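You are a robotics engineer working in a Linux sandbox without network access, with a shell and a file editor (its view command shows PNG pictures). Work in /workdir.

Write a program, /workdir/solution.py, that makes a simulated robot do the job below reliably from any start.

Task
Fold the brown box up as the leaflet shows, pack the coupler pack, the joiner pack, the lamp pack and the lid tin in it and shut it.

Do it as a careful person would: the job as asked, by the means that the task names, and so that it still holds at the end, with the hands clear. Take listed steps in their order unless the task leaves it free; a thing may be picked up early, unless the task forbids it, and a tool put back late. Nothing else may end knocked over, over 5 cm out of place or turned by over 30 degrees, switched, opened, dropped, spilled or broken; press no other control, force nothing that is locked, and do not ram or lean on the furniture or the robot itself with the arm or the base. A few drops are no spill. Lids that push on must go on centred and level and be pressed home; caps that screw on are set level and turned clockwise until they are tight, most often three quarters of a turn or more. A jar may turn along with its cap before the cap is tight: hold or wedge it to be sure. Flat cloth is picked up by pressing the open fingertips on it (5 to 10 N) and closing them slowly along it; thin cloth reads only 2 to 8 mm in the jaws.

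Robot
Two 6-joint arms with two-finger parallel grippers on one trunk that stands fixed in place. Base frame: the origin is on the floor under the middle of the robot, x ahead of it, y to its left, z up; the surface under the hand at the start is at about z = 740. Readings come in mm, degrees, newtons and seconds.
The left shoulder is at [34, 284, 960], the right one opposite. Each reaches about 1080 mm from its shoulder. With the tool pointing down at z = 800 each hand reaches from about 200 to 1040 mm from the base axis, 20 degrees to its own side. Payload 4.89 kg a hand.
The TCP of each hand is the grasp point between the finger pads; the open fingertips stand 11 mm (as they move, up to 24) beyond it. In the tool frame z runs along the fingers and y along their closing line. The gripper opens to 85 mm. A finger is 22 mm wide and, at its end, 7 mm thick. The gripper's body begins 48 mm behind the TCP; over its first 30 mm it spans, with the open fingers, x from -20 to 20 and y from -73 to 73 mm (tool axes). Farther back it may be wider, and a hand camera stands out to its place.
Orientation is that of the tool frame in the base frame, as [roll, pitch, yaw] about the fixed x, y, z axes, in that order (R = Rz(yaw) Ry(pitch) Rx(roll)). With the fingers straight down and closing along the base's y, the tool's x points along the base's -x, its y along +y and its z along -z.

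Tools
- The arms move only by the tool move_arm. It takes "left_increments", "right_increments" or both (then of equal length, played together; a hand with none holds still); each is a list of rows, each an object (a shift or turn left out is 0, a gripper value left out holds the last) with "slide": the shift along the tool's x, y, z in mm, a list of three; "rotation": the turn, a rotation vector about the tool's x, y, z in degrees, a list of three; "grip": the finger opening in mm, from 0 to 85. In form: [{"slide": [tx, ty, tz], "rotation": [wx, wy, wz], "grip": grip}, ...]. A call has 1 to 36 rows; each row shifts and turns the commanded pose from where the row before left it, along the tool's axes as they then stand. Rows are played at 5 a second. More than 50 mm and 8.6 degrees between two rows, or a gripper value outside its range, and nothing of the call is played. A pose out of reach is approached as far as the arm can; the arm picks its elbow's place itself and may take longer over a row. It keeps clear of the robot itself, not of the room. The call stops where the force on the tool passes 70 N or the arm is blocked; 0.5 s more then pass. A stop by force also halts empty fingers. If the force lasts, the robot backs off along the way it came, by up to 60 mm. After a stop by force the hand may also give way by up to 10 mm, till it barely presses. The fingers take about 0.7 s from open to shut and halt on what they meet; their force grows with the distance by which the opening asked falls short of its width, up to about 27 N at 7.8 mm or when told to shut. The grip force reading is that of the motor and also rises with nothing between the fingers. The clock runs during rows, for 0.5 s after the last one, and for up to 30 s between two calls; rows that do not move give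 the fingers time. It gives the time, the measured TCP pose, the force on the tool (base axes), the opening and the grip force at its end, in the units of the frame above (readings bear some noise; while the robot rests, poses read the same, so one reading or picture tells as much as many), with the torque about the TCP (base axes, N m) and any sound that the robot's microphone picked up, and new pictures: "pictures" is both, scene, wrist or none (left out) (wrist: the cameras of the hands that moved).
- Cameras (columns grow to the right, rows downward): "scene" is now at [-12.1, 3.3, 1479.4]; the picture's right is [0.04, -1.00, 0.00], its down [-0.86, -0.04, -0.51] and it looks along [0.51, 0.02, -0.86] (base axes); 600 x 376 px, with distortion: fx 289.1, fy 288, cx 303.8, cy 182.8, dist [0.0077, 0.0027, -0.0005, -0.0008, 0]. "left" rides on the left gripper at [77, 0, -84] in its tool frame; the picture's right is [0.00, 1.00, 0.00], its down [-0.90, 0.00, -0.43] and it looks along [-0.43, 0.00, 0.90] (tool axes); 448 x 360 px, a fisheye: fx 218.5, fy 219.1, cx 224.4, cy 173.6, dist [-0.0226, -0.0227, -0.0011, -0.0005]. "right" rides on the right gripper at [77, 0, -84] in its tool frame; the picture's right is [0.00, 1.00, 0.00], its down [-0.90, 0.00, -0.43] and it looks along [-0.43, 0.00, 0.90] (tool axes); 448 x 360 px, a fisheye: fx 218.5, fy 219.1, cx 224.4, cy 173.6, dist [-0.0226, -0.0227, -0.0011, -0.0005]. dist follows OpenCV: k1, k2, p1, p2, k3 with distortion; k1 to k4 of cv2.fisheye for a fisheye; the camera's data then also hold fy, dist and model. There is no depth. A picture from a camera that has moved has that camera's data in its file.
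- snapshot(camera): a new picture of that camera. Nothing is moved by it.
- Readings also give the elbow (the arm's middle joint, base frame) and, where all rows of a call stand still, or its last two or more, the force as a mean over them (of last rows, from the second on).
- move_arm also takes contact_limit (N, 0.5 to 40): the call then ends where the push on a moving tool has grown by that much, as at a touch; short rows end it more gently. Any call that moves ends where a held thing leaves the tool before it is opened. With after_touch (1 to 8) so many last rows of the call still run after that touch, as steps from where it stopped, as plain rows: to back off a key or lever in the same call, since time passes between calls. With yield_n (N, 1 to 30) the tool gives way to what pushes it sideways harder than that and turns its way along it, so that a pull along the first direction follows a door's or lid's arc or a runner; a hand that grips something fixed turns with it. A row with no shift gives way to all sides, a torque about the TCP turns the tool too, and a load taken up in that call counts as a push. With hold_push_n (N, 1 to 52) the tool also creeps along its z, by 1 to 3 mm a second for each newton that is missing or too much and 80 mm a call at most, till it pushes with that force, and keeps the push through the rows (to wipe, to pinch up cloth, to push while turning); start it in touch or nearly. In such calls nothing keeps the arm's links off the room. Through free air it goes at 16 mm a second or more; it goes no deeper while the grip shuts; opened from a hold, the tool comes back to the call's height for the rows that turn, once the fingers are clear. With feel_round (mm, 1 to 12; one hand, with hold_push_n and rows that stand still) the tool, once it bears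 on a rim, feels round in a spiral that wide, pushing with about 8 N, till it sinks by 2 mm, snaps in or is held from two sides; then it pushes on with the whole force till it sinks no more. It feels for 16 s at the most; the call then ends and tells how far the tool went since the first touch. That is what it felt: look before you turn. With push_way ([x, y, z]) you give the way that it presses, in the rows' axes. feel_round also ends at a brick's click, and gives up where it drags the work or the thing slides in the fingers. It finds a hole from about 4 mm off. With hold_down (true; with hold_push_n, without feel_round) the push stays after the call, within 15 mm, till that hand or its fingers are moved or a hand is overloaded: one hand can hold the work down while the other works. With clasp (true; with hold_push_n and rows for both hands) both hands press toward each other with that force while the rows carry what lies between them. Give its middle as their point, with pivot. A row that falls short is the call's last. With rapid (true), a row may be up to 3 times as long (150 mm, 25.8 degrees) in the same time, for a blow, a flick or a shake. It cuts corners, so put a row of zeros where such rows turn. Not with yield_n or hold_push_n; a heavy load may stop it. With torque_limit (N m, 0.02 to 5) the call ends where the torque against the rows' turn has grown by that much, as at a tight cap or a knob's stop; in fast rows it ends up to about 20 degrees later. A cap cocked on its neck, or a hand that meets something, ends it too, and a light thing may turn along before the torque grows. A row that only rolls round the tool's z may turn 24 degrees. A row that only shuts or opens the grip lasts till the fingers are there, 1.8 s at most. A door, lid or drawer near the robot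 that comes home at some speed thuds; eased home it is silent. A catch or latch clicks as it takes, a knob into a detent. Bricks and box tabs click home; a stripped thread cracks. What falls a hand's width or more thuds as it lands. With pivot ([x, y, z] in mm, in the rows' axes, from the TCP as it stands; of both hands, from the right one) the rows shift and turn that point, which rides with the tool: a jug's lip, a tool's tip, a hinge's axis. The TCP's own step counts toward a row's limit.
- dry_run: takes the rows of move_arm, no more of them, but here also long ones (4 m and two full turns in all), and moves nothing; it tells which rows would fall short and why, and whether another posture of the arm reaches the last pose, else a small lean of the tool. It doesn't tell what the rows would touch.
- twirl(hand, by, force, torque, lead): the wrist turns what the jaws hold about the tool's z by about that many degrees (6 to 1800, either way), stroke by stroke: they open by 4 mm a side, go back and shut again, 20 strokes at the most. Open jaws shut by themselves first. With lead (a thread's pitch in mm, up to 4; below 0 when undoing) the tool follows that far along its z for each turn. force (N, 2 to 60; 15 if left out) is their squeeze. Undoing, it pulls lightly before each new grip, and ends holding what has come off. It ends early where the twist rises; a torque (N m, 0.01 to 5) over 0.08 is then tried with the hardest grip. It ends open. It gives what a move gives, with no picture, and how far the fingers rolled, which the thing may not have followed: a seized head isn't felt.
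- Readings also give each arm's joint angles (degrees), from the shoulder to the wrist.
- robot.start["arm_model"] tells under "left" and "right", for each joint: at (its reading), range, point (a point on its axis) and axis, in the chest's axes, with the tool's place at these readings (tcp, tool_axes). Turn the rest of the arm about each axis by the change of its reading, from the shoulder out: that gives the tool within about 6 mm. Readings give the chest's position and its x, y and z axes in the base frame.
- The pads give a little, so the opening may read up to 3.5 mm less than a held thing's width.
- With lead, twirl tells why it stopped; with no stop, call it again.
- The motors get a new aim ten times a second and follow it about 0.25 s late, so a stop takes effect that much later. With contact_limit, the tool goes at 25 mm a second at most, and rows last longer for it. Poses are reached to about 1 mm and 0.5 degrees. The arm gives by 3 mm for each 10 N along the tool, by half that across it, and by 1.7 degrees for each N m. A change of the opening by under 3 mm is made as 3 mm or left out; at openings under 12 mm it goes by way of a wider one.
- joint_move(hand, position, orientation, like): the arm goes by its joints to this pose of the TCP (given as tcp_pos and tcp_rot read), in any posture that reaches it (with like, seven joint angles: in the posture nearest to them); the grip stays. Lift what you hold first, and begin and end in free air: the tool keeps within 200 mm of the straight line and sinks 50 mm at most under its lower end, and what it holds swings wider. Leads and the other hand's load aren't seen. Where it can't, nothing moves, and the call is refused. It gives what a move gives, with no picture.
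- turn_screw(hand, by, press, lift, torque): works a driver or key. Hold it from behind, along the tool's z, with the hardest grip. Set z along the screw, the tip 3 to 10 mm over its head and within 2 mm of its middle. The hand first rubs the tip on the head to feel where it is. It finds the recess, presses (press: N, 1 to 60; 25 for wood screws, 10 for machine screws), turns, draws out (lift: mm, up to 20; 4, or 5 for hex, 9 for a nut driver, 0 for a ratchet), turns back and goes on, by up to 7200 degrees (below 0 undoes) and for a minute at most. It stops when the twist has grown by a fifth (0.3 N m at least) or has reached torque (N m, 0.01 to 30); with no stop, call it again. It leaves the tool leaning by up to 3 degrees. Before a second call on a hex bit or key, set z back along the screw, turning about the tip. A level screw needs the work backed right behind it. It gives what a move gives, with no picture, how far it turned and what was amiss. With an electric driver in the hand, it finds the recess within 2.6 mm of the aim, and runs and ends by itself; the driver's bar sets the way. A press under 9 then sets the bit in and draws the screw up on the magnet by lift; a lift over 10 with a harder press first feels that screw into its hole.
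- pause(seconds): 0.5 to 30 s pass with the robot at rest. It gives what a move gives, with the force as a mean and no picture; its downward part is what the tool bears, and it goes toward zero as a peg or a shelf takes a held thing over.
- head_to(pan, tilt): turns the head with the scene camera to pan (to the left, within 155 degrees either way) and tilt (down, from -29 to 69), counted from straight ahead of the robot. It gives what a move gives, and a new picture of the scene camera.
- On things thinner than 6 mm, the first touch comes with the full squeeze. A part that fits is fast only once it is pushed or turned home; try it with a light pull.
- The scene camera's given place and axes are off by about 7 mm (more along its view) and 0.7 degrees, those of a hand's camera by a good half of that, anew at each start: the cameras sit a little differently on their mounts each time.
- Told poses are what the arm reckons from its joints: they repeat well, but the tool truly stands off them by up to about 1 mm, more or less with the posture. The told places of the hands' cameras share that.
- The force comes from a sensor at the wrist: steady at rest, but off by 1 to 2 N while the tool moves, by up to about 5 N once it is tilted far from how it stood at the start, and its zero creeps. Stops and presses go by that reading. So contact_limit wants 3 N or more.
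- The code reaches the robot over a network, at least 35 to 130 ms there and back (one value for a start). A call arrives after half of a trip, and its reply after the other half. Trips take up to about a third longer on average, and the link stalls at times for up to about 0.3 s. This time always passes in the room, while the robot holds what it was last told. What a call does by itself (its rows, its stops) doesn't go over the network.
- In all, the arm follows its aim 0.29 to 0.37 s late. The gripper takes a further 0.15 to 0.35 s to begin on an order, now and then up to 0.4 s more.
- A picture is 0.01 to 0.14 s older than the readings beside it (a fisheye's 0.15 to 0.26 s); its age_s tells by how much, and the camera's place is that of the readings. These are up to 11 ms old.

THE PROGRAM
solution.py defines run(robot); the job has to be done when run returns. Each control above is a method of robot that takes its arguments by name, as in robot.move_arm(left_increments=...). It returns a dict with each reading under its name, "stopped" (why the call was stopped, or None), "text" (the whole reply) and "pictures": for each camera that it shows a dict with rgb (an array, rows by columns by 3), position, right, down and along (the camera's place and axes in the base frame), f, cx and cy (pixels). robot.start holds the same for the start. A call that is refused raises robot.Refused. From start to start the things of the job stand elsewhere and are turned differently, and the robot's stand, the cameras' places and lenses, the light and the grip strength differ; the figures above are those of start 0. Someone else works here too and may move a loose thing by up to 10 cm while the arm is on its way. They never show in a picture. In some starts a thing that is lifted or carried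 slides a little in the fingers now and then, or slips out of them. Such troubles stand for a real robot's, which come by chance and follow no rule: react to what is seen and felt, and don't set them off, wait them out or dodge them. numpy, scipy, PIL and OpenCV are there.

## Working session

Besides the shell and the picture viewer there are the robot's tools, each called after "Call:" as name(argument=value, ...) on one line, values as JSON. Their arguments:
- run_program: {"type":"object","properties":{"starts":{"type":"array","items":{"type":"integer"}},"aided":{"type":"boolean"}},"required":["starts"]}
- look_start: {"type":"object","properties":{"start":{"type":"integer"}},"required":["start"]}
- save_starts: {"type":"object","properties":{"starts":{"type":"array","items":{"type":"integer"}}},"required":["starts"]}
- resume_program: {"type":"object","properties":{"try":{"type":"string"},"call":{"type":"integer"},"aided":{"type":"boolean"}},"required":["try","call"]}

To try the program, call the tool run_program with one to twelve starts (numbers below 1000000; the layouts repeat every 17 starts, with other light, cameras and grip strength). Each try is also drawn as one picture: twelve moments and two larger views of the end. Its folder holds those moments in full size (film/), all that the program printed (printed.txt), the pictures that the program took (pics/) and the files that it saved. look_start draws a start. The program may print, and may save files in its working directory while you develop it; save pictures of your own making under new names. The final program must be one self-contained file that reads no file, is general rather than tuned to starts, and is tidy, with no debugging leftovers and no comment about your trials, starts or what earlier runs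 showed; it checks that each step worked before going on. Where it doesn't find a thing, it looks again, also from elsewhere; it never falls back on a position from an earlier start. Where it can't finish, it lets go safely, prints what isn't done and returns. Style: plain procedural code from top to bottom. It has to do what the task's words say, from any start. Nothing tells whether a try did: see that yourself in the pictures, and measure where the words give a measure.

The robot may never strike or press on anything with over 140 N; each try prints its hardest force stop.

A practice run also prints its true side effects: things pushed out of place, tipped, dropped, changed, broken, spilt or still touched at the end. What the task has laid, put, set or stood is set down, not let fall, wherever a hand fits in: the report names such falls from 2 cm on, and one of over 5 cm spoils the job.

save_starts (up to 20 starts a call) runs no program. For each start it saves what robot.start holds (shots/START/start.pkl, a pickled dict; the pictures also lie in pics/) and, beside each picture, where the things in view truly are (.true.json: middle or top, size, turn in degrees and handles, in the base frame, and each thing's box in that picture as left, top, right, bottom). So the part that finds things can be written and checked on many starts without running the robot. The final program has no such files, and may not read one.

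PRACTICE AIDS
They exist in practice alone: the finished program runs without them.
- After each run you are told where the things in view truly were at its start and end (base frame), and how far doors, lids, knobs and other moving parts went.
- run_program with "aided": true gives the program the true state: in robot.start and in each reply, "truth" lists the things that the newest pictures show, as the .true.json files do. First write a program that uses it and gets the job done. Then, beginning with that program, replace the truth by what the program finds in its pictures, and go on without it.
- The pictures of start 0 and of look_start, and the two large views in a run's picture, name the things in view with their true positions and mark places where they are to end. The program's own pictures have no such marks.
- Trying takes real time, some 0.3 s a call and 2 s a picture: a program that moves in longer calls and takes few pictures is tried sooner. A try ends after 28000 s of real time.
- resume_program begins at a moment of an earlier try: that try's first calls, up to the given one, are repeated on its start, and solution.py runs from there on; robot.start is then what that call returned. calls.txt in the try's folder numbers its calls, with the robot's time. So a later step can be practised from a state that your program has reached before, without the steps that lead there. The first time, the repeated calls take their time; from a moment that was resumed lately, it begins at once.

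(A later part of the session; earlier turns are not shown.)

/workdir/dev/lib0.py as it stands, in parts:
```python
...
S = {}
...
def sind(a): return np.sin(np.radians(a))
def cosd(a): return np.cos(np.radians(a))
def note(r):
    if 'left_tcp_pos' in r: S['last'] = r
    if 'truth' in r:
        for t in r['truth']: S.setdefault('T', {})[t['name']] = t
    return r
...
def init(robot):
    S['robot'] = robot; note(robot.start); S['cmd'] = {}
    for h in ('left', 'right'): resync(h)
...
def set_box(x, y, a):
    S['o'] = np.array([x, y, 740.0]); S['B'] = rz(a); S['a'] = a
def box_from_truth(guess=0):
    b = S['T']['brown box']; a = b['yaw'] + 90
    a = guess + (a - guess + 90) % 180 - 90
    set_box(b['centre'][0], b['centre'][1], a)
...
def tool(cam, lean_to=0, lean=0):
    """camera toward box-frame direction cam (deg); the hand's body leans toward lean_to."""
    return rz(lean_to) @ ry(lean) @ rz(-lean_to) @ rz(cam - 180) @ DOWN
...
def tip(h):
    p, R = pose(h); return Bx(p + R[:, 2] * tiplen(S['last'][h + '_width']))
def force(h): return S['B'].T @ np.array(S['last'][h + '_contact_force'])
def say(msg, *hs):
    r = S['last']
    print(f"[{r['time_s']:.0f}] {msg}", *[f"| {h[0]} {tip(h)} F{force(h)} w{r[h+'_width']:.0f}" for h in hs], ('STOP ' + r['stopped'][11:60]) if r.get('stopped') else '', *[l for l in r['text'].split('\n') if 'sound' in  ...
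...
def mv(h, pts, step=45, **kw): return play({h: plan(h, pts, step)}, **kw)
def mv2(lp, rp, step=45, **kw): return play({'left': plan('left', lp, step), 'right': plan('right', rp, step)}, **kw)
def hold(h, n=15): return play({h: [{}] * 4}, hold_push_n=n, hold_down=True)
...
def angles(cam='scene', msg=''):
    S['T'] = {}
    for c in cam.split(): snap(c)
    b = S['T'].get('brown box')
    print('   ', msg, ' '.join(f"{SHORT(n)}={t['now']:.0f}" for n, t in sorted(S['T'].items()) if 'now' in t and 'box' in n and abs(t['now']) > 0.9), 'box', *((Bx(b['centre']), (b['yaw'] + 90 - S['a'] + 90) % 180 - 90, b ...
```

Call:
run_program(starts=[0], aided=true)

```text
start 0: the program ran to its end; ended at 65 s after 41 calls; force stops 0; side effects: spares box is still touched; picture: runs/005_start0/film.png
truly, at the start (base frame, mm): brown box middle [433.0, -70.0, 741.0], turned -86.0 degrees; coupler pack middle [382.0, 185.0, 749.0], turned -80.0 degrees; brown box inside top [435.0, -70.0, 743.0], turned -86.0 degrees; joiner pack middle [504.0, 131.0, 749.0], turned 135.0 degrees; lamp pack middle [571.0, -254.0, 749.0], turned -46.0 degrees; lid tin middle [400.0, -284.0, 749.0], turned 128.0 degrees; folded red t-shirt middle [390.0, -487.0, 771.0], turned 1.0 degrees; brown box left back ear middle [506.0, 49.0, 741.0], turned to 0.0 degrees (shut 90.0, open 0.0); folded red t-shirt middle [397.0, -477.0, 750.0], turned -1.0 degrees; brown box left lid wing middle [587.0, 44.0, 741.0], turned to 0.0 degrees (shut 90.0, open 0.0); brown box left side middle [426.0, 44.0, 741.0], turned to 0.0 degrees (shut 90.0, open 0.0); brown box right back ear middle [522.0, -178.0, 741.0], turned to 0.0 degrees (shut 90.0, open 0.0); brown box right side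 middle [441.0, -184.0, 741.0], turned to 0.0 degrees (shut 90.0, open 0.0); brown box right lid wing middle [601.0, -162.0, 741.0], turned to 0.0 degrees (shut 90.0, open 0.0); brown box left front ear middle [341.0, 38.0, 741.0], turned to -0.0 degrees (shut 90.0, open 0.0); brown box right front ear middle [357.0, -189.0, 741.0], turned to -0.0 degrees (shut 90.0, open 0.0)
truly, at the end (base frame, mm): brown box middle [434.0, -69.0, 741.0], turned -86.0 degrees; coupler pack middle [382.0, 185.0, 749.0], turned -80.0 degrees; brown box inside top [436.0, -69.0, 743.0], turned -86.0 degrees; joiner pack middle [504.0, 131.0, 749.0], turned 135.0 degrees; lamp pack middle [571.0, -254.0, 749.0], turned -46.0 degrees; lid tin middle [400.0, -284.0, 749.0], turned 128.0 degrees; brown box left side middle [426.0, 45.0, 742.0], turned to 0.8 degrees (shut 90.0, open 0.0); brown box right side middle [442.0, -183.0, 742.0], turned to 0.1 degrees (shut 90.0, open 0.0); brown box left back ear middle [507.0, 50.0, 742.0], turned to 0.0 degrees (shut 90.0, open 0.0); brown box left front ear middle [342.0, 39.0, 742.0], turned to -0.0 degrees (shut 90.0, open 0.0); brown box front wall middle [352.0, -75.0, 741.0], turned to 0.0 degrees (shut 90.0, open 0.0); brown box back wall middle [515.0, -64.0, 741.0], turned to 0.1 degrees (shut 90.0, open 0.0); brown box right back ear middle [522.0, -177.0, 742.0], turned to 0.1 degrees (shut 90.0, open 0.0); brown box right front ear middle [357.0, -189.0, 742.0], turned to 0.0 degrees (shut 90.0, open 0.0); brown box wall top middle [326.0, -77.0, 742.0], turned to -0.0 degrees (shut 90.0, open 0.0); brown box inner wall middle [301.0, -78.0, 742.0], turned to -0.0 degrees (shut 90.0, open 0.0)
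truly, parts that move: brown box left back ear turns from 90 (shut) to 0 (open) degrees: 0 at the start, 0 to 0 on the way, 0 at the end; brown box left lid wing turns from 90 (shut) to 0 (open) degrees: 0 at the start, 0 to 0 on the way, 0 at the end; brown box left side turns from 90 (shut) to 0 (open) degrees: 0 at the start, 0 to 0.9 on the way, 0.8 at the end; brown box right back ear turns from 90 (shut) to 0 (open) degrees: 0 at the start, 0 to 0.1 on the way, 0.1 at the end; brown box right side turns from 90 (shut) to 0 (open) degrees: 0 at the start, 0 to 0.1 on the way, 0.1 at the end; brown box right lid wing turns from 90 (shut) to 0 (open) degrees: 0 at the start, 0 to 0 on the way, 0 at the end; brown box left front ear turns from 90 (shut) to 0 (open) degrees: -0 at the start, -0 to -0 on the way, -0 at the end; brown box right front ear turns from 90 (shut) to 0 (open) degrees: -0 at the start, -0 to -0 on the way, 0 at the end
1] w60 
      box [0. 0. 1.] 0.20000000000000284 0
[11] arc 20 | l [ -0.2 144.   16.2] F[ 0.1 -0.  -0.1] w60 
      box [0. 0. 1.] 0.20000000000000284 0
[13] arc 30 | l [ -0.5 140.6  23.5] F[ 0.1 -0.1  0. ] w60 
      box [0. 0. 1.] 0.20000000000000284 0
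[14] arc 40 | l [ -0.5 135.9  29.8] F[0.6 0.7 0.2] w60 
      box [ 1.  -0.1  1. ] 0.20000000000000284 0
[15] arc 50 | l [ -0.2 130.5  29.9] F[ 0.1  0.5 -0.1] w60 
      box [ 1.  -0.1  1. ] 0.20000000000000284 0
[17] arc 60 | l [  0.1 124.   30.3] F[-0.1  0.6 -0.4] w60 
      box [ 1.  -0.1  1. ] 0.20000000000000284 0
[18] arc 70 | l [ -0.4 116.7  30.6] F[0.1 0.8 0.2] w60 
      box [ 1.  -0.1  1. ] 0.20000000000000284 0
[19] arc 80 | l [ -0.1 109.7  30.2] F[0.9 0.7 0. ] w60 
      box [ 1.  -0.1  1. ] 0.20000000000000284 0
[21] arc 90 | l [  0.3 101.6  30.3] F[0.1 0.8 0. ] w60 
      box [ 1.  -0.1  1. ] 0.20000000000000284 0
[22] released | l [ -0.3 140.1  35.7] F[-0.5 -0.1  0. ] w60 
      box [ 1.  -0.1  1. ] 0.20000000000000284 0
      box [1.1 0.9 1. ] 0.20000000000000284 0
[34] push | l [-0.6 91.6 25.4] F[0.1 0.7 0.4] w60 
      box [1.1 0.9 1. ] 0.20000000000000284 0
[36] released | l [  0.2 140.1  25.6] F[ 0.5 -0.4  0.7] w60 
      box [1.1 0.9 1. ] 0.20000000000000284 0
[38] push | l [-0.8 79.9 25.6] F[0.1 0.6 0.5] w60 
      box [1.1 0.9 1. ] 0.20000000000000284 0
[40] released | l [  0.  140.   25.8] F[0.1 0.3 0. ] w60 
      box [1.1 0.9 1. ] 0.20000000000000284 0
[42] push | l [-0.6 69.7 25.7] F[0.2 1.7 0.2] w60 
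      box [1.1 0.9 1. ] 0.20000000000000284 0
[44] released | l [ -0.3 140.   25.7] F[0.  0.3 0.2] w60 
      box [1.1 0.9 1. ] 0.20000000000000284 0
      box [1.1 0.9 1. ] 0.20000000000000284 0
.
.
.
.
.
.
.
.
.
.
.
.
.
.
.
.
.
.
.
.
.
.
.
.
.
.
.
.
.
.
.
.
.
.
.
.
.
.
.
.
.
.
.
.
.
.
.
.
.
.
.
.
.
.
.
.
.
.
.
.
.
.
.
.
.
.
.
.
.
.
.
.
.
.
.
.
.
.
.
.
.
.
.
.
.
.
.
.
.
.
.
.
.
.
.
.
.
.
.
.
.
.
.
.
.
.
.
.
.
.
.
.
.
.
.
.
.
.
.
.
.
.
.
.
.
.
.
.
.
.
.
.
.
.
.
.
.
.
.
.
.
.
.
.
.
.
.
.
.
.
.
.
.
.
.
.
.
.
.
.
.
.
.
.
.
.
.
.
.
.
.
.
.
.
.
.
.
.
.
.
.
.
.
.
.
.
.
.
.
.
.
.
.
.
.
.
.
.
.
.
.
.
.
.
.
.
.
.
.
.
.
.
.
.
.
.
.
.
.
.
.
.
.
.
.
.
.
.
.
.
.
.
.
.
.
.
.
.
.
.
.
.
.
.
.
.
.
.
.
.
.
.
.
.
.
.
.
.
.
.
.
.
.
.
.
.
.
.
.
.
.
.
.
.
.
.
.
.
.
.
.
.
.
.
.
.
.
.
.
.
.
.
.
.
.
.
.
.
.
.
.
.
.
.
.
.
.
.
.
.
.
.
.
.
.
.
.
.
.
.
.
.
.
.
.
.
.
.
.
.
.
.
.
.
.
.
.
.
.
.
.
.
.
.
.
.
.
.
.
.
.
.
.
.
.
.
.
.
.
.
.
.
.
.
.
.
.
.
.
.
.
.
.
.
.
.
.
.
.
.
.
.
.
.
.
.
.
.
.
.
.
.
.
.
.
.
.
.
.
.
```

```bash
cd /workdir; grep -v '^\.$' $(ls -d runs/* | tail -1)/printed.txt
```

```text
[6] down | l [  0.2 154.4   1.1] F[0.1 0.5 1.3] w60 
[8] touch edge | l [ -0.1 147.8   1.4] F[ 0.1  1.3 -0.1] w60 | r [  0.3 -39.5   5.4] F[-3.1 -2.2 14.6] w0 STOP row 6 (left hand): the force on the tool changed 
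[9] preload | l [ -0.2 147.7   1.4] F[0.7 3.4 0.4] w60 | r [  0.3 -39.5   5.4] F[-3.2 -2.3 14.6] w0 
[10] arc 10 | l [  0.3 145.8   8.6] F[-0.5 -0.2  0.1] w60 
      box [0. 0. 1.] 0.20000000000000284 0
[11] arc 20 | l [ -0.2 144.   16.2] F[ 0.1 -0.  -0.1] w60 
      box [0. 0. 1.] 0.20000000000000284 0
[13] arc 30 | l [ -0.5 140.6  23.5] F[ 0.1 -0.1  0. ] w60 
      box [0. 0. 1.] 0.20000000000000284 0
[14] arc 40 | l [ -0.5 135.9  29.8] F[0.6 0.7 0.2] w60 
      box [ 1.  -0.1  1. ] 0.20000000000000284 0
[15] arc 50 | l [ -0.2 130.5  29.9] F[ 0.1  0.5 -0.1] w60 
      box [ 1.  -0.1  1. ] 0.20000000000000284 0
[17] arc 60 | l [  0.1 124.   30.3] F[-0.1  0.6 -0.4] w60 
      box [ 1.  -0.1  1. ] 0.20000000000000284 0
[18] arc 70 | l [ -0.4 116.7  30.6] F[0.1 0.8 0.2] w60 
      box [ 1.  -0.1  1. ] 0.20000000000000284 0
[19] arc 80 | l [ -0.1 109.7  30.2] F[0.9 0.7 0. ] w60 
      box [ 1.  -0.1  1. ] 0.20000000000000284 0
[21] arc 90 | l [  0.3 101.6  30.3] F[0.1 0.8 0. ] w60 
      box [ 1.  -0.1  1. ] 0.20000000000000284 0
[22] released | l [ -0.3 140.1  35.7] F[-0.5 -0.1  0. ] w60 
      box [ 1.  -0.1  1. ] 0.20000000000000284 0
      box [1.1 0.9 1. ] 0.20000000000000284 0
[34] push | l [-0.6 91.6 25.4] F[0.1 0.7 0.4] w60 
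      box [1.1 0.9 1. ] 0.20000000000000284 0
[36] released | l [  0.2 140.1  25.6] F[ 0.5 -0.4  0.7] w60 
      box [1.1 0.9 1. ] 0.20000000000000284 0
[38] push | l [-0.8 79.9 25.6] F[0.1 0.6 0.5] w60 
      box [1.1 0.9 1. ] 0.20000000000000284 0
[40] released | l [  0.  140.   25.8] F[0.1 0.3 0. ] w60 
      box [1.1 0.9 1. ] 0.20000000000000284 0
[42] push | l [-0.6 69.7 25.7] F[0.2 1.7 0.2] w60 
      box [1.1 0.9 1. ] 0.20000000000000284 0
[44] released | l [ -0.3 140.   25.7] F[0.  0.3 0.2] w60 
      box [1.1 0.9 1. ] 0.20000000000000284 0
      box [1.1 0.9 1. ] 0.20000000000000284 0
```

```bash
cd /workdir; cat >> dev/lib0.py <<'EOF'
import builtins
def print(*a, **k):
    with open('log.txt', 'a') as f: builtins.print(*a, file=f)
EOF
sed -i "s/(b\['yaw'\] + 90 - S\['a'\] + 90) % 180 - 90/round((b['yaw'] + 90 - S['a'] + 90) % 180 - 90, 1)/" dev/lib0.py
cat > dev/last.sh <<'EOF'
#!/bin/bash
d=$(ls -d /workdir/runs/* | tail -${1:-1}); for x in $d; do echo $x; cat $(find $x -name log.txt); tail -5 $x/printed.txt; done; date
EOF
chmod +x dev/last.sh
cat > dev/e2.py <<'EOF'
def trial(name, Rl, g, off, pre, z=0.6):
    mv('left', [((0, 145 + off, 15), Rl, g), ((0, 142 + off, z), Rl, g)])
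    r = mv('left', [((0, 130 + off, z), Rl, g)], step=2, contact_limit=3); say(name + ' edge', 'left')
    v = tip('left')[1] - pre
    mv('left', [((0, v, z), Rl, g)]); say('preload', 'left')
    L = 45
    for dz in (1, 2, 3, 5, 8, 12, 16):
        mv('left', [((0, v - (L - np.sqrt(L * L - dz * dz)), z + dz), Rl, g)], step=1); say(f'  {dz}', 'left')
    angles()
    mv('left', [((0, 150 + off, 20), Rl, g)]); angles()
def run(robot):
    init(robot); box_from_truth(); set_box(433, -70, 3.8)
    Rr = tool(-90, -90, 15)
    mv2([((0, 155, 15), tool(90), 60)], [((0, -70, 60), Rr, 0), ((0, -70, 10), Rr, 0)])
    hold('right', 25)
    trial('xface', tool(90), 60, 11, 3.5)
    trial('back', tool(180), 0, 7, 3.5)
    trial('pad', tool(180, 90, -3), 60, -30, 3.5, 2.2)
EOF
cat dev/lib0.py dev/e2.py > solution.py
```

```text
(no output)
```

Call:
run_program(starts=[0], aided=true)

```text
start 0: the program ran to its end; ended at 50 s after 41 calls; force stops 0; side effects: spares box is still touched; picture: runs/006_start0/film.png
truly, at the start (base frame, mm): brown box middle [433.0, -70.0, 741.0], turned -86.0 degrees; coupler pack middle [382.0, 185.0, 749.0], turned -80.0 degrees; brown box inside top [435.0, -70.0, 743.0], turned -86.0 degrees; joiner pack middle [504.0, 131.0, 749.0], turned 135.0 degrees; lamp pack middle [571.0, -254.0, 749.0], turned -46.0 degrees; lid tin middle [400.0, -284.0, 749.0], turned 128.0 degrees; folded red t-shirt middle [390.0, -487.0, 771.0], turned 1.0 degrees; brown box left back ear middle [506.0, 49.0, 741.0], turned to 0.0 degrees (shut 90.0, open 0.0); folded red t-shirt middle [397.0, -477.0, 750.0], turned -1.0 degrees; brown box left lid wing middle [587.0, 44.0, 741.0], turned to 0.0 degrees (shut 90.0,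 open 0.0); brown box left side middle [426.0, 44.0, 741.0], turned to 0.0 degrees (shut 90.0, open 0.0); brown box right back ear middle [522.0, -178.0, 741.0], turned to 0.0 degrees (shut 90.0, open 0.0); brown box right side middle [441.0, -184.0, 741.0], turned to 0.0 degrees (shut 90.0, open 0.0); brown box right lid wing middle [601.0, -162.0, 741.0], turned to 0.0 degrees (shut 90.0, open 0.0); brown box left front ear middle [341.0, 38.0, 741.0], turned to -0.0 degrees (shut 90.0, open 0.0); brown box right front ear middle [357.0, -189.0, 741.0], turned to -0.0 degrees (shut 90.0, open 0.0)
truly, at the end (base frame, mm): brown box middle [434.0, -69.0, 741.0], turned -86.0 degrees; coupler pack middle [382.0, 185.0, 749.0], turned -80.0 degrees; brown box inside top [436.0, -69.0, 743.0], turned -86.0 degrees; joiner pack middle [504.0, 131.0, 749.0], turned 135.0 degrees; lamp pack middle [571.0, -254.0, 749.0], turned -46.0 degrees; lid tin middle [400.0, -284.0, 749.0], turned 128.0 degrees; brown box left side middle [426.0, 45.0, 742.0], turned to 0.0 degrees (shut 90.0, open 0.0); brown box right side middle [442.0, -183.0, 742.0], turned to 0.2 degrees (shut 90.0, open 0.0); brown box left back ear middle [507.0, 50.0, 742.0], turned to 0.1 degrees (shut 90.0, open 0.0); brown box left front ear middle [342.0, 39.0, 742.0], turned to -0.0 degrees (shut 90.0, open 0.0); brown box right back ear middle [523.0, -177.0, 742.0], turned to 0.1 degrees (shut 90.0, open 0.0); brown box right front ear middle [358.0, -189.0, 742.0], turned to 0.0 degrees (shut 90.0, open 0.0); brown box front wall middle [353.0, -75.0, 742.0], turned to 0.0 degrees (shut 90.0, open 0.0); brown box back wall middle [516.0, -63.0, 741.0], turned to 0.1 degrees (shut 90.0, open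 0.0); brown box wall top middle [327.0, -77.0, 742.0], turned to -0.0 degrees (shut 90.0, open 0.0); brown box inner wall middle [301.0, -78.0, 742.0], turned to -0.0 degrees (shut 90.0, open 0.0)
truly, parts that move: brown box left back ear turns from 90 (shut) to 0 (open) degrees: 0 at the start, 0 to 0.1 on the way, 0.1 at the end; brown box left lid wing turns from 90 (shut) to 0 (open) degrees: 0 at the start, 0 to 0 on the way, 0 at the end; brown box left side turns from 90 (shut) to 0 (open) degrees: 0 at the start, -0.1 to 9.1 on the way, 0 at the end; brown box right back ear turns from 90 (shut) to 0 (open) degrees: 0 at the start, 0 to 0.1 on the way, 0.1 at the end; brown box right side turns from 90 (shut) to 0 (open) degrees: 0 at the start, 0 to 0.2 on the way, 0.2 at the end; brown box right lid wing turns from 90 (shut) to 0 (open) degrees: 0 at the start, 0 to 0 on the way, 0 at the end; brown box left front ear turns from 90 (shut) to 0 (open) degrees: -0 at the start, -0 to -0 on the way, -0 at the end; brown box right front ear turns from 90 (shut) to 0 (open) degrees: -0 at the start, -0 to -0 on the way, 0 at the end
```

```bash
/workdir/dev/last.sh
```

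```text
/workdir/runs/006_start0
[8] xface edge | l [ -0.1 147.8   1.4] F[-0.   1.2 -0.4] w60 STOP row 5 (left hand): the force on the tool changed 
[9] preload | l [ -0.2 147.6   1.3] F[ 1.4 11.7  1.4] w60 
[10]   1 | l [ -0.2 147.7   1.3] F[ 1.4 11.4  1.6] w60 
[11]   2 | l [ -0.4 147.5   2.4] F[-0.7  8.8 -0.3] w60 
[12]   3 | l [ -0.4 147.5   3.1] F[ 1.8  8.3 -0.5] w60 
[13]   5 | l [ -0.3 147.3   5.5] F[ 1.7 11.2 -0.6] w60 
[15]   8 | l [ -0.3 146.6   8.7] F[ 1.2  8.2 -0.9] w60 
[16]   12 | l [ -0.5 142.5  13.2] F[-0.  -0.6  0.3] w60 
[18]   16 | l [  0.3 140.7  17.5] F[-0.1  0.6  0. ] w60 
      box [ 1.  -0.1  1. ] 0.2 0
      box [ 1.  -0.1  1. ] 0.2 0
[24] back edge | l [  0.5 141.4   2.3] F[ 0.1 -1.2  3.4] w0 STOP row 6 (left hand): the force on the tool changed 
[25] preload | l [  0.4 139.    2.6] F[0.2 2.4 3.6] w0 
[26]   1 | l [  0.4 138.9   2.6] F[0.  2.2 3.5] w0 
[27]   2 | l [ -0.1 138.8   3. ] F[-0.3  0.1  0.5] w0 
[28]   3 | l [ -0.5 139.    4.4] F[0.4 0.4 0.7] w0 
[29]   5 | l [  0.4 138.9   6.4] F[ 0.   0.2 -0.2] w0 
[31]   8 | l [ -0.4 138.1   8.9] F[ 0.5 -0.1  0. ] w0 
[33]   12 | l [ -0.4 137.   13.2] F[ 0.1  0.4 -0.5] w0 
[34]   16 | l [ -0.4 135.3  17.6] F[0.2 0.1 0.2] w0 
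      box [1.1 0.9 1. ] 0.2 0
      box [1.1 0.9 1. ] 0.2 0
[39] pad edge | l [ -0.4 100.6   3.8] F[0.3 1.1 2.4] w60 
[40] preload | l [ 0.5 97.8  4.1] F[0.9 1.4 2.6] w60 
[41]   1 | l [-0.1 98.1  4.5] F[-0.1  1.1  2.8] w60 
[42]   2 | l [-0.4 98.2  4.9] F[0.3 0.1 1. ] w60 
[43]   3 | l [-0.  97.   6.2] F[-0.3  0.3  0.5] w60 
[44]   5 | l [-0.5 97.5  8.2] F[0.1 0.1 0.3] w60 
[46]   8 | l [-0.2 97.3 11.7] F[ 0.3 -0.   0.7] w60 
[47]   12 | l [-0.1 96.5 15.2] F[-0.1  0.4  0.2] w60 
[49]   16 | l [-0.2 94.4 19.7] F[-0.4  0.4  0.8] w60 
      box [1.1 0.9 1. ] 0.2 0
      box [1.1 0.9 1. ] 0.2 0
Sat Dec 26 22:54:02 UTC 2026
```

```bash
cd /workdir; cat > dev/e2.py <<'EOF'
def trial(name, Rl, g, off, pre, z=-0.5, end=30, n=6):
    mv('left', [((0, 145 + off, 15), Rl, g), ((0, 142 + off, z), Rl, g)]); say('down', 'left')
    r = mv('left', [((0, 130 + off, z), Rl, g)], step=2, contact_limit=4); say(name + ' edge', 'left')
    v = tip('left')[1] - pre
    mv('left', [((0, v, z), Rl, g)]); say('preload', 'left')
    L = 45
    mv('left', [((0, v - L * (1 - cosd(a)), z + L * sind(a)), Rl, g) for a in np.linspace(0, end, n + 1)[1:]]); say('arc', 'left')
    angles()
    return v
def run(robot):
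    init(robot); box_from_truth(); set_box(433.5, -69.5, 3.8)
    Rr = tool(-90, -90, 15); Rl = tool(90)
    mv2([((0, 155, 15), tool(90), 60)], [((0, -70, 60), Rr, 0), ((0, -70, 10), Rr, 0)])
    hold('right', 25)
    trial('xface', Rl, 60, 11, 2.5)
    for vv in (135, 125, 115, 103):
        mv('left', [((0, vv, 28), Rl, 60)], step=5); say('push', 'left'); angles()
    mv('left', [((0, 150, 20), Rl, 60)], step=10); say('released', 'left'); angles()
    robot.pause(seconds=10); angles()
    for vv in (92, 80, 70):
        mv('left', [((0, vv, 20), Rl, 60)], step=10); say('push', 'left'); angles()
        mv('left', [((0, 140, 20), Rl, 60)], step=10); say('released', 'left'); angles()
    robot.pause(seconds=20); angles()
EOF
cat dev/lib0.py dev/e2.py > solution.py
```

```text
(no output)
```

Call:
run_program(starts=[0], aided=true)

```text
start 0: the program ran to its end; ended at 63 s after 33 calls; force stops 0; side effects: spares box is still touched; picture: runs/007_start0/film.png
truly, at the start (base frame, mm): brown box middle [433.0, -70.0, 741.0], turned -86.0 degrees; coupler pack middle [382.0, 185.0, 749.0], turned -80.0 degrees; brown box inside top [435.0, -70.0, 743.0], turned -86.0 degrees; joiner pack middle [504.0, 131.0, 749.0], turned 135.0 degrees; lamp pack middle [571.0, -254.0, 749.0], turned -46.0 degrees; lid tin middle [400.0, -284.0, 749.0], turned 128.0 degrees; folded red t-shirt middle [390.0, -487.0, 771.0], turned 1.0 degrees; brown box left back ear middle [506.0, 49.0, 741.0], turned to 0.0 degrees (shut 90.0, open 0.0); folded red t-shirt middle [397.0, -477.0, 750.0], turned -1.0 degrees; brown box left lid wing middle [587.0, 44.0, 741.0], turned to 0.0 degrees (shut 90.0, open 0.0); brown box left side middle [426.0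, 44.0, 741.0], turned to 0.0 degrees (shut 90.0, open 0.0); brown box right back ear middle [522.0, -178.0, 741.0], turned to 0.0 degrees (shut 90.0, open 0.0); brown box right side middle [441.0, -184.0, 741.0], turned to 0.0 degrees (shut 90.0, open 0.0); brown box right lid wing middle [601.0, -162.0, 741.0], turned to 0.0 degrees (shut 90.0, open 0.0); brown box left front ear middle [341.0, 38.0, 741.0], turned to -0.0 degrees (shut 90.0, open 0.0); brown box right front ear middle [357.0, -189.0, 741.0], turned to -0.0 degrees (shut 90.0, open 0.0)
truly, at the end (base frame, mm): brown box middle [435.0, -70.0, 741.0], turned -86.0 degrees; coupler pack middle [382.0, 185.0, 749.0], turned -80.0 degrees; brown box inside top [437.0, -70.0, 743.0], turned -86.0 degrees; joiner pack middle [504.0, 131.0, 749.0], turned 135.0 degrees; lamp pack middle [571.0, -254.0, 749.0], turned -46.0 degrees; lid tin middle [400.0, -284.0, 749.0], turned 128.0 degrees; brown box left side middle [428.0, 27.0, 763.0], turned to 75.7 degrees (shut 90.0, open 0.0); brown box right side middle [442.0, -184.0, 742.0], turned to 0.9 degrees (shut 90.0, open 0.0); brown box left front ear middle [344.0, 25.0, 762.0], turned to -7.5 degrees (shut 90.0, open 0.0); brown box left back ear middle [509.0, 36.0, 762.0], turned to -7.5 degrees (shut 90.0, open 0.0); brown box right back ear middle [523.0, -178.0, 742.0], turned to 0.1 degrees (shut 90.0, open 0.0); brown box right front ear middle [358.0, -189.0, 742.0], turned to 0.0 degrees (shut 90.0, open 0.0); brown box front wall middle [353.0, -75.0, 742.0], turned to 0.0 degrees (shut 90.0, open 0.0); brown box back wall middle [517.0, -64.0, 742.0], turned to 0.2 degrees (shut 90.0, open 0.0); brown box wall top middle [327.0, -77.0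, 742.0], turned to -0.0 degrees (shut 90.0, open 0.0); brown box inner wall middle [302.0, -79.0, 742.0], turned to -0.0 degrees (shut 90.0, open 0.0)
truly, parts that move: brown box left back ear turns from 90 (shut) to 0 (open) degrees: 0 at the start, -19.4 to 0 on the way, -7.5 at the end; brown box left lid wing turns from 90 (shut) to 0 (open) degrees: 0 at the start, 0 to 0 on the way, 0 at the end; brown box left side turns from 90 (shut) to 0 (open) degrees: 0 at the start, 0 to 144.3 on the way, 75.7 at the end; brown box right back ear turns from 90 (shut) to 0 (open) degrees: 0 at the start, 0 to 0.1 on the way, 0.1 at the end; brown box right side turns from 90 (shut) to 0 (open) degrees: 0 at the start, 0 to 0.9 on the way, 0.9 at the end; brown box right lid wing turns from 90 (shut) to 0 (open) degrees: 0 at the start, 0 to 0 on the way, 0 at the end; brown box left front ear turns from 90 (shut) to 0 (open) degrees: -0 at the start, -19.4 to -0 on the way, -7.5 at the end; brown box right front ear turns from 90 (shut) to 0 (open) degrees: -0 at the start, -0 to -0 on the way, 0 at the end
```

```bash
/workdir/dev/last.sh
```

```text
/workdir/runs/007_start0
[6] down | l [  0.3 152.7   0.2] F[0.  0.6 0.9] w60 
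[8] xface edge | l [ -0.5 147.3   0.1] F[0.2 1.5 0.1] w60 STOP row 6 (left hand): the force on the tool changed 
[9] preload | l [ -0.3 147.2   0.1] F[-0.9  6.9  0.6] w60 
[10] arc | l [ -0.3 141.9  21.8] F[1.  9.8 1.3] w60 
     LS=28 box [ 0.5 -0.5  1. ] 0.2 0
[12] push | l [ -0.1 137.5  28.5] F[1.3 9.2 2.5] w60 
     LS=39 box [ 0.5 -0.5  1. ] 0.2 0
[14] push | l [  0.4 129.4  36. ] F[-2.7 20.2 20.2] w63 
     LS=53 box [ 0.5 -0.5  1. ] 0.2 0
[16] push | l [  0.5 117.2  42.5] F[-3.6 15.5 33.7] w65 
     LS=71 box [ 0.5 -0.5  1. ] 0.2 0
[17] push | l [  0.8 100.3  45.1] F[-3.9  2.1 36.6] w66 
     LS=93 box [ 0.5 -0.5  1. ] 0.2 0
[19] released | l [ -0.4 150.   18.7] F[0.  0.3 0.5] w50 STOP row 5 (left hand): the held thing left the tool; 
     LS=34 box [ 0.5 -0.5  1. ] 0.2 0
     LS=34 box [0.5 0.5 1. ] 0.2 0
[32] push | l [-0.8 93.8 19.2] F[-0.6  6.5  0.2] w60 
     LS=121 box [0.5 0.5 1. ] 0.2 0
[33] released | l [ -0.2 139.7  20.2] F[ 0.2 -0.   0.3] w60 
     LS=60 box [0.5 0.5 1. ] 0.2 0
[36] push | l [ 0.2 82.9 21.2] F[ 0.6 11.4  4.2] w61 
     LBE=-6 LFE=-6 LS=138 box [0.5 0.5 1. ] 0.2 0
[38] released | l [  0.6 140.   19.5] F[ 1.1 -0.4  0.5] w60 
     LS=70 box [0.5 0.5 1. ] 0.2 0
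[40] push | l [ 0.3 74.3 22.8] F[ 0.8 18.3  8.3] w61 
     LBE=-19 LFE=-19 LS=144 box [ 1.4 -1.6  1. ] 0.2 0
[42] released | l [ -0.1 139.9  20.1] F[ 0.4 -0.1  0.1] w60 
     LBE=-8 LFE=-8 LS=76 box [ 1.4 -1.6  1. ] 0.2 0
     LBE=-8 LFE=-8 LS=76 box [ 1.5 -0.6  1. ] 0.2 0
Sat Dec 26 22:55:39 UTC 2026
```

```bash
cd /workdir; cat > dev/e2.py <<'EOF'
def run(robot):
    init(robot); box_from_truth(); set_box(433.5, -69.5, 3.8)
    Rr = tool(-90, -90, 15); Rl = tool(90); g = 60
    mv2([((0, 155, 15), tool(90), 60)], [((0, -70, 60), Rr, 0), ((0, -70, 10), Rr, 0)])
    hold('right', 25)
    z = -0.5
    mv('left', [((0, 156, 15), Rl, g), ((0, 153, z), Rl, g)])
    r = mv('left', [((0, 140, z), Rl, g)], step=2, contact_limit=4)
    v = tip('left')[1] - 2.5
    L = 45
    mv('left', [((0, v, z), Rl, g)] + [((0, v - L * (1 - cosd(a)), z + L * sind(a)), Rl, g) for a in np.linspace(0, 50, 8)[1:]]); say('arc', 'left')
    angles(msg='held')
    def rel():
        t = tip('left'); mv('left', [((0, 155, min(t[2], 30)), Rl, 60)], step=10); angles(msg='released')
    rel()
    def push(a0, a1):
        pts = [((0, 152, 0), Rl, g)] if a0 < 25 else []
        o = min(12, 45 * sind(a0))
        for a in np.linspace(a0, a1, int((a1 - a0) / 8) + 2):
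            if a <= 90: pts.append(((0, 91.5 + 45 * cosd(a) + 1.5 * sind(a) + 11, 45 * sind(a) - o), Rl, g))
            else: pts.append(((0, 91.5 + (45 - o) * cosd(a) + 1.5 * sind(a) + 11, 1.5 + (45 - o) * sind(a) - 1.5 * cosd(a)), Rl, g))
        mv('left', pts); say('push', 'left'); angles(msg='held')
    for a1, t in ((50, 20), (70, 0), (70, 20), (90, 0), (90, 0), (90, 20), (120, 0), (120, 20), (135, 0), (135, 20)):
        a0 = S['T']['brown box left side']['now']
        push(a0, a1)
        if t: note(robot.pause(seconds=t)); say('paused', 'left')
        rel()
    for i in range(3): robot.pause(seconds=30); angles()
EOF
cat dev/lib0.py dev/e2.py > solution.py
```

```text
(no output)
```

Call:
run_program(starts=[0], aided=true)

```text
start 0: the program ran to its end; ended at 262 s after 59 calls; force stops 0; side effects: spares box is still touched; picture: runs/008_start0/film.png
truly, at the start (base frame, mm): brown box middle [433.0, -70.0, 741.0], turned -86.0 degrees; coupler pack middle [382.0, 185.0, 749.0], turned -80.0 degrees; brown box inside top [435.0, -70.0, 743.0], turned -86.0 degrees; joiner pack middle [504.0, 131.0, 749.0], turned 135.0 degrees; lamp pack middle [571.0, -254.0, 749.0], turned -46.0 degrees; lid tin middle [400.0, -284.0, 749.0], turned 128.0 degrees; folded red t-shirt middle [390.0, -487.0, 771.0], turned 1.0 degrees; brown box left back ear middle [506.0, 49.0, 741.0], turned to 0.0 degrees (shut 90.0, open 0.0); folded red t-shirt middle [397.0, -477.0, 750.0], turned -1.0 degrees; brown box left lid wing middle [587.0, 44.0, 741.0], turned to 0.0 degrees (shut 90.0, open 0.0); brown box left side middle [426.0, 44.0, 741.0], turned to 0.0 degrees (shut 90.0, open 0.0); brown box right back ear middle [522.0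, -178.0, 741.0], turned to 0.0 degrees (shut 90.0, open 0.0); brown box right side middle [441.0, -184.0, 741.0], turned to 0.0 degrees (shut 90.0, open 0.0); brown box right lid wing middle [601.0, -162.0, 741.0], turned to 0.0 degrees (shut 90.0, open 0.0); brown box left front ear middle [341.0, 38.0, 741.0], turned to -0.0 degrees (shut 90.0, open 0.0); brown box right front ear middle [357.0, -189.0, 741.0], turned to -0.0 degrees (shut 90.0, open 0.0)
truly, at the end (base frame, mm): brown box middle [435.0, -68.0, 741.0], turned -86.0 degrees; coupler pack middle [382.0, 185.0, 749.0], turned -80.0 degrees; brown box inside top [436.0, -68.0, 743.0], turned -86.0 degrees; joiner pack middle [504.0, 131.0, 749.0], turned 135.0 degrees; lamp pack middle [571.0, -254.0, 749.0], turned -46.0 degrees; lid tin middle [400.0, -284.0, 749.0], turned 128.0 degrees; brown box right side middle [443.0, -182.0, 742.0], turned to 0.3 degrees (shut 90.0, open 0.0); brown box left side middle [427.0, 46.0, 742.0], turned to 1.2 degrees (shut 90.0, open 0.0); brown box right back ear middle [524.0, -176.0, 742.0], turned to 0.2 degrees (shut 90.0, open 0.0); brown box right front ear middle [358.0, -187.0, 742.0], turned to 0.0 degrees (shut 90.0, open 0.0); brown box left back ear middle [508.0, 51.0, 742.0], turned to 0.0 degrees (shut 90.0, open 0.0); brown box left front ear middle [343.0, 40.0, 742.0], turned to -0.0 degrees (shut 90.0, open 0.0); brown box back wall middle [516.0, -62.0, 741.0], turned to 0.1 degrees (shut 90.0, open 0.0); brown box front wall middle [353.0, -74.0, 742.0], turned to 0.0 degrees (shut 90.0, open 0.0); brown box wall top middle [327.0, -75.0, 742.0], turned to -0.0 degrees (shut 90.0, open 0.0); brown box inner wall middle [302.0, -77.0,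 742.0], turned to -0.0 degrees (shut 90.0, open 0.0)
truly, parts that move: brown box left back ear turns from 90 (shut) to 0 (open) degrees: 0 at the start, 0 to 0 on the way, 0 at the end; brown box left lid wing turns from 90 (shut) to 0 (open) degrees: 0 at the start, 0 to 0 on the way, 0 at the end; brown box left side turns from 90 (shut) to 0 (open) degrees: 0 at the start, 0 to 1.4 on the way, 1.2 at the end; brown box right back ear turns from 90 (shut) to 0 (open) degrees: 0 at the start, 0 to 0.2 on the way, 0.2 at the end; brown box right side turns from 90 (shut) to 0 (open) degrees: 0 at the start, 0 to 0.3 on the way, 0.3 at the end; brown box right lid wing turns from 90 (shut) to 0 (open) degrees: 0 at the start, 0 to 0 on the way, 0 at the end; brown box left front ear turns from 90 (shut) to 0 (open) degrees: -0 at the start, -0 to -0 on the way, -0 at the end; brown box right front ear turns from 90 (shut) to 0 (open) degrees: -0 at the start, -0 to -0 on the way, 0 at the end
```

```bash
/workdir/dev/last.sh
```

```text
/workdir/runs/008_start0
[9] arc | l [ -0.3 134.1  34.4] F[ 0.2 -0.2  0.1] w60 
    held  box [0.5 0.5 1. ] 0.2 0
    released  box [0.5 0.5 1. ] 0.2 0
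[13] push | l [ -0.5 133.   35. ] F[ 0.2 -0.  -0.1] w60 
    held  box [0.5 0.5 1. ] 0.2 0
[34] paused | l [ -0.4 133.1  35. ] F[ 0.2  0.5 -0.1] w60 
    released  box [0.5 0.5 1. ] 0.2 0
[38] push | l [ -0.7 119.5  43.3] F[-0.3  0.4 -0.4] w60 
    held  box [0.5 0.5 1. ] 0.2 0
    released  box [0.5 0.5 1. ] 0.2 0
[43] push | l [ -0.2 120.   42.6] F[0.  0.7 0.4] w60 
    held  box [0.5 0.5 1. ] 0.2 0
[63] paused | l [ -0.4 120.1  42.8] F[-0.1  0.4  0.2] w60 
    released  box [0.5 0.5 1. ] 0.2 0
[68] push | l [ -0.4 104.4  45.4] F[ 0.4 -0.   0.2] w60 
    held  box [0.5 0.5 1. ] 0.2 0
    released  box [0.5 0.5 1. ] 0.2 0
[74] push | l [  0.  104.7  45. ] F[-0.2  0.5  0.3] w60 
    held  box [0.6 1.5 1. ] 0.2 0
    released  box [0.6 1.5 1. ] 0.2 0
[79] push | l [ -0.7 104.4  45.5] F[0.  0.6 0.7] w60 
    held LS=1 box [0.6 1.5 1. ] 0.2 0
[100] paused | l [ -0.7 104.5  45.5] F[ 0.4 -0.1  0.4] w60 
    released LS=1 box [0.6 1.5 1. ] 0.2 0
[106] push | l [-0.5 82.7 41.1] F[ 0.5 -0.   0.1] w60 
    held LS=1 box [0.6 1.5 1. ] 0.2 0
    released LS=1 box [0.6 1.5 1. ] 0.2 0
[112] push | l [-0.4 83.1 41. ] F[0.4 0.8 0.5] w60 
    held LS=1 box [1.6 1.4 1. ] 0.2 0
[133] paused | l [-0.4 83.  41.2] F[0.6 0.7 0.6] w60 
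    released LS=1 box [1.6 1.4 1. ] 0.2 0
[140] push | l [-0.4 73.3 34.6] F[ 0.4 -0.   0.9] w60 
    held LS=1 box [1.6 1.4 1. ] 0.2 0
    released LS=1 box [1.6 1.4 1. ] 0.2 0
[147] push | l [ 0.1 73.4 34.8] F[ 0.1 -0.   0.7] w60 
    held LS=1 box [1.6 1.4 1. ] 0.2 0
[168] paused | l [-0.2 73.6 35. ] F[ 0.5 -0.3  0.9] w60 
    released LS=1 box [1.6 1.4 1. ] 0.2 0
     LS=1 box [1.6 1.4 1. ] 0.2 0
     LS=1 box [1.6 1.4 1. ] 0.2 0
     LS=1 box [1.6 1.4 1. ] 0.2 0
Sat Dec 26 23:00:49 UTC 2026
```

```bash
cd /workdir; python3 - <<'EOF'
s=open('dev/e2.py').read()
s=s.replace("""    mv('left', [((0, v, z), Rl, g)] + [""","""    mv('left', [((0, v, z), Rl, g)]); say('pre', 'left')
    mv('left', [""")
s=s.replace("""    angles(msg='held')
    def rel""","""    angles(msg='held')
    if force('left')[1] < 3: return
    def rel""")
s=s.replace("t = tip('left'); mv('left', [((0, 155, min(t[2], 30)), Rl, 60)], step=10)","t = tip('left'); mv('left', [((0, t[1] + 25, t[2]), Rl, 60), ((0, 155, min(t[2], 30)), Rl, 60)], step=10)")
s=s.replace("o = min(12, 45 * sind(a0))","o = min(12, 45 * sind(a0))\n        if a0 < 10: return")
s=s.replace("np.linspace(0, 50, 8)","np.linspace(0, 80, 14)").replace("((50, 20), (70, 0), (70, 20), (90, 0), (90, 0), (90, 20), (120, 0), (120, 20), (135, 0), (135, 20))","((80, 0), (80, 15), (100, 0), (100, 0), (100, 15), (120, 0), (120, 15), (135, 0), (135, 15), (150, 0), (160, 0))")
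s=s.replace("range(3)","range(1)")
open('dev/e2.py','w').write(s)
EOF
cat dev/lib0.py dev/e2.py > solution.py
```

```text
(no output)
```

Call:
run_program(starts=[0], aided=true)

```text
start 0: the program ran to its end; ended at 12 s after 7 calls; force stops 0; side effects: spares box is still touched; picture: runs/009_start0/film.png
truly, at the start (base frame, mm): brown box middle [433.0, -70.0, 741.0], turned -86.0 degrees; coupler pack middle [382.0, 185.0, 749.0], turned -80.0 degrees; brown box inside top [435.0, -70.0, 743.0], turned -86.0 degrees; joiner pack middle [504.0, 131.0, 749.0], turned 135.0 degrees; lamp pack middle [571.0, -254.0, 749.0], turned -46.0 degrees; lid tin middle [400.0, -284.0, 749.0], turned 128.0 degrees; folded red t-shirt middle [390.0, -487.0, 771.0], turned 1.0 degrees; brown box left back ear middle [506.0, 49.0, 741.0], turned to 0.0 degrees (shut 90.0, open 0.0); folded red t-shirt middle [397.0, -477.0, 750.0], turned -1.0 degrees; brown box left lid wing middle [587.0, 44.0, 741.0], turned to 0.0 degrees (shut 90.0, open 0.0); brown box left side middle [426.0, 44.0, 741.0], turned to 0.0 degrees (shut 90.0, open 0.0); brown box right back ear middle [522.0, -178.0, 741.0], turned to 0.0 degrees (shut 90.0, open 0.0); brown box right side middle [441.0, -184.0, 741.0], turned to 0.0 degrees (shut 90.0, open 0.0); brown box right lid wing middle [601.0, -162.0, 741.0], turned to 0.0 degrees (shut 90.0, open 0.0); brown box left front ear middle [341.0, 38.0, 741.0], turned to -0.0 degrees (shut 90.0, open 0.0); brown box right front ear middle [357.0, -189.0, 741.0], turned to -0.0 degrees (shut 90.0, open 0.0)
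truly, at the end (base frame, mm): brown box middle [434.0, -69.0, 741.0], turned -86.0 degrees; coupler pack middle [382.0, 185.0, 749.0], turned -80.0 degrees; brown box inside top [435.0, -69.0, 743.0], turned -86.0 degrees; joiner pack middle [504.0, 131.0, 749.0], turned 135.0 degrees; lamp pack middle [571.0, -254.0, 749.0], turned -46.0 degrees; lid tin middle [400.0, -284.0, 749.0], turned 128.0 degrees; brown box right side middle [441.0, -183.0, 741.0], turned to 0.1 degrees (shut 90.0, open 0.0); brown box left side middle [426.0, 44.0, 742.0], turned to -0.0 degrees (shut 90.0, open 0.0); brown box right back ear middle [522.0, -178.0, 742.0], turned to 0.1 degrees (shut 90.0, open 0.0); brown box right front ear middle [357.0, -189.0, 742.0], turned to 0.0 degrees (shut 90.0, open 0.0); brown box left back ear middle [507.0, 50.0, 742.0], turned to 0.0 degrees (shut 90.0, open 0.0); brown box left front ear middle [342.0, 39.0, 742.0], turned to -0.0 degrees (shut 90.0, open 0.0); brown box back wall middle [515.0, -64.0, 741.0], turned to 0.1 degrees (shut 90.0, open 0.0); brown box front wall middle [352.0, -75.0, 742.0], turned to 0.0 degrees (shut 90.0, open 0.0); brown box wall top middle [326.0, -77.0, 742.0], turned to -0.0 degrees (shut 90.0, open 0.0); brown box inner wall middle [301.0, -79.0, 742.0], turned to -0.0 degrees (shut 90.0, open 0.0)
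truly, parts that move: brown box left back ear turns from 90 (shut) to 0 (open) degrees: 0 at the start, 0 to 0 on the way, 0 at the end; brown box left lid wing turns from 90 (shut) to 0 (open) degrees: 0 at the start, 0 to 0 on the way, 0 at the end; brown box left side turns from 90 (shut) to 0 (open) degrees: 0 at the start, 0 to 0 on the way, -0 at the end; brown box right back ear turns from 90 (shut) to 0 (open) degrees: 0 at the start, 0 to 0.1 on the way, 0.1 at the end; brown box right side turns from 90 (shut) to 0 (open) degrees: 0 at the start, 0 to 0.1 on the way, 0.1 at the end; brown box right lid wing turns from 90 (shut) to 0 (open) degrees: 0 at the start, 0 to 0 on the way, 0 at the end; brown box left front ear turns from 90 (shut) to 0 (open) degrees: -0 at the start, -0 to -0 on the way, -0 at the end; brown box right front ear turns from 90 (shut) to 0 (open) degrees: -0 at the start, -0 to -0 on the way, 0 at the end
```

```bash
/workdir/dev/last.sh
```

```text
/workdir/runs/009_start0
[8] pre | l [ -0.5 148.    0.4] F[0.2 0.4 0.1] w60 
[12] arc | l [ -0.6 110.5  44.6] F[0.3 0.7 0.4] w60 
    held  box [0.5 0.5 1. ] 0.2 0
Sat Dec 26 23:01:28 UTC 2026
```

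```bash
cd /workdir; cat >> dev/lib0.py <<'EOF'
def unit(a): return np.array([cosd(a), sind(a), 0.0])
UP = np.array([0, 0, 1.0])
def catch(h, edge, out, R, g, want=8, off=11):
    """fingertips on the table, pressed against the card's edge; returns the tip's commanded place and its measured one"""
    n = unit(out); p = np.array([edge[0], edge[1], 0.0]) + n * (off + 5)
    mv(h, [(p + UP * 12, R, g), (p + UP * 3, R, g)])
    mv(h, [(p - UP * 0.7, R, g)]); 
    p = p - UP * 0.7 - n * 6.5
    for i in range(6):
        mv(h, [(p, R, g)]); f = force(h) @ n
        if f > want - 2: break
        p = p - n * min(3, (want - f) / 3)
    say(f'catch {i}', h)
    return p, tip(h)
EOF
python3 - <<'EOF'
s=open('dev/e2.py').read()
a=s.index("    z = -0.5"); b=s.index("    L = 45")
s=s[:a]+"    p, t = catch('left', (0, 136.5), 90, Rl, g); v = p[1]; z = p[2]\n"+s[b:]
s=s.replace("    mv('left', [((0, v, z), Rl, g)]); say('pre', 'left')\n","")
open('dev/e2.py','w').write(s)
EOF
cat dev/lib0.py dev/e2.py > solution.py
```

```text
(no output)
```

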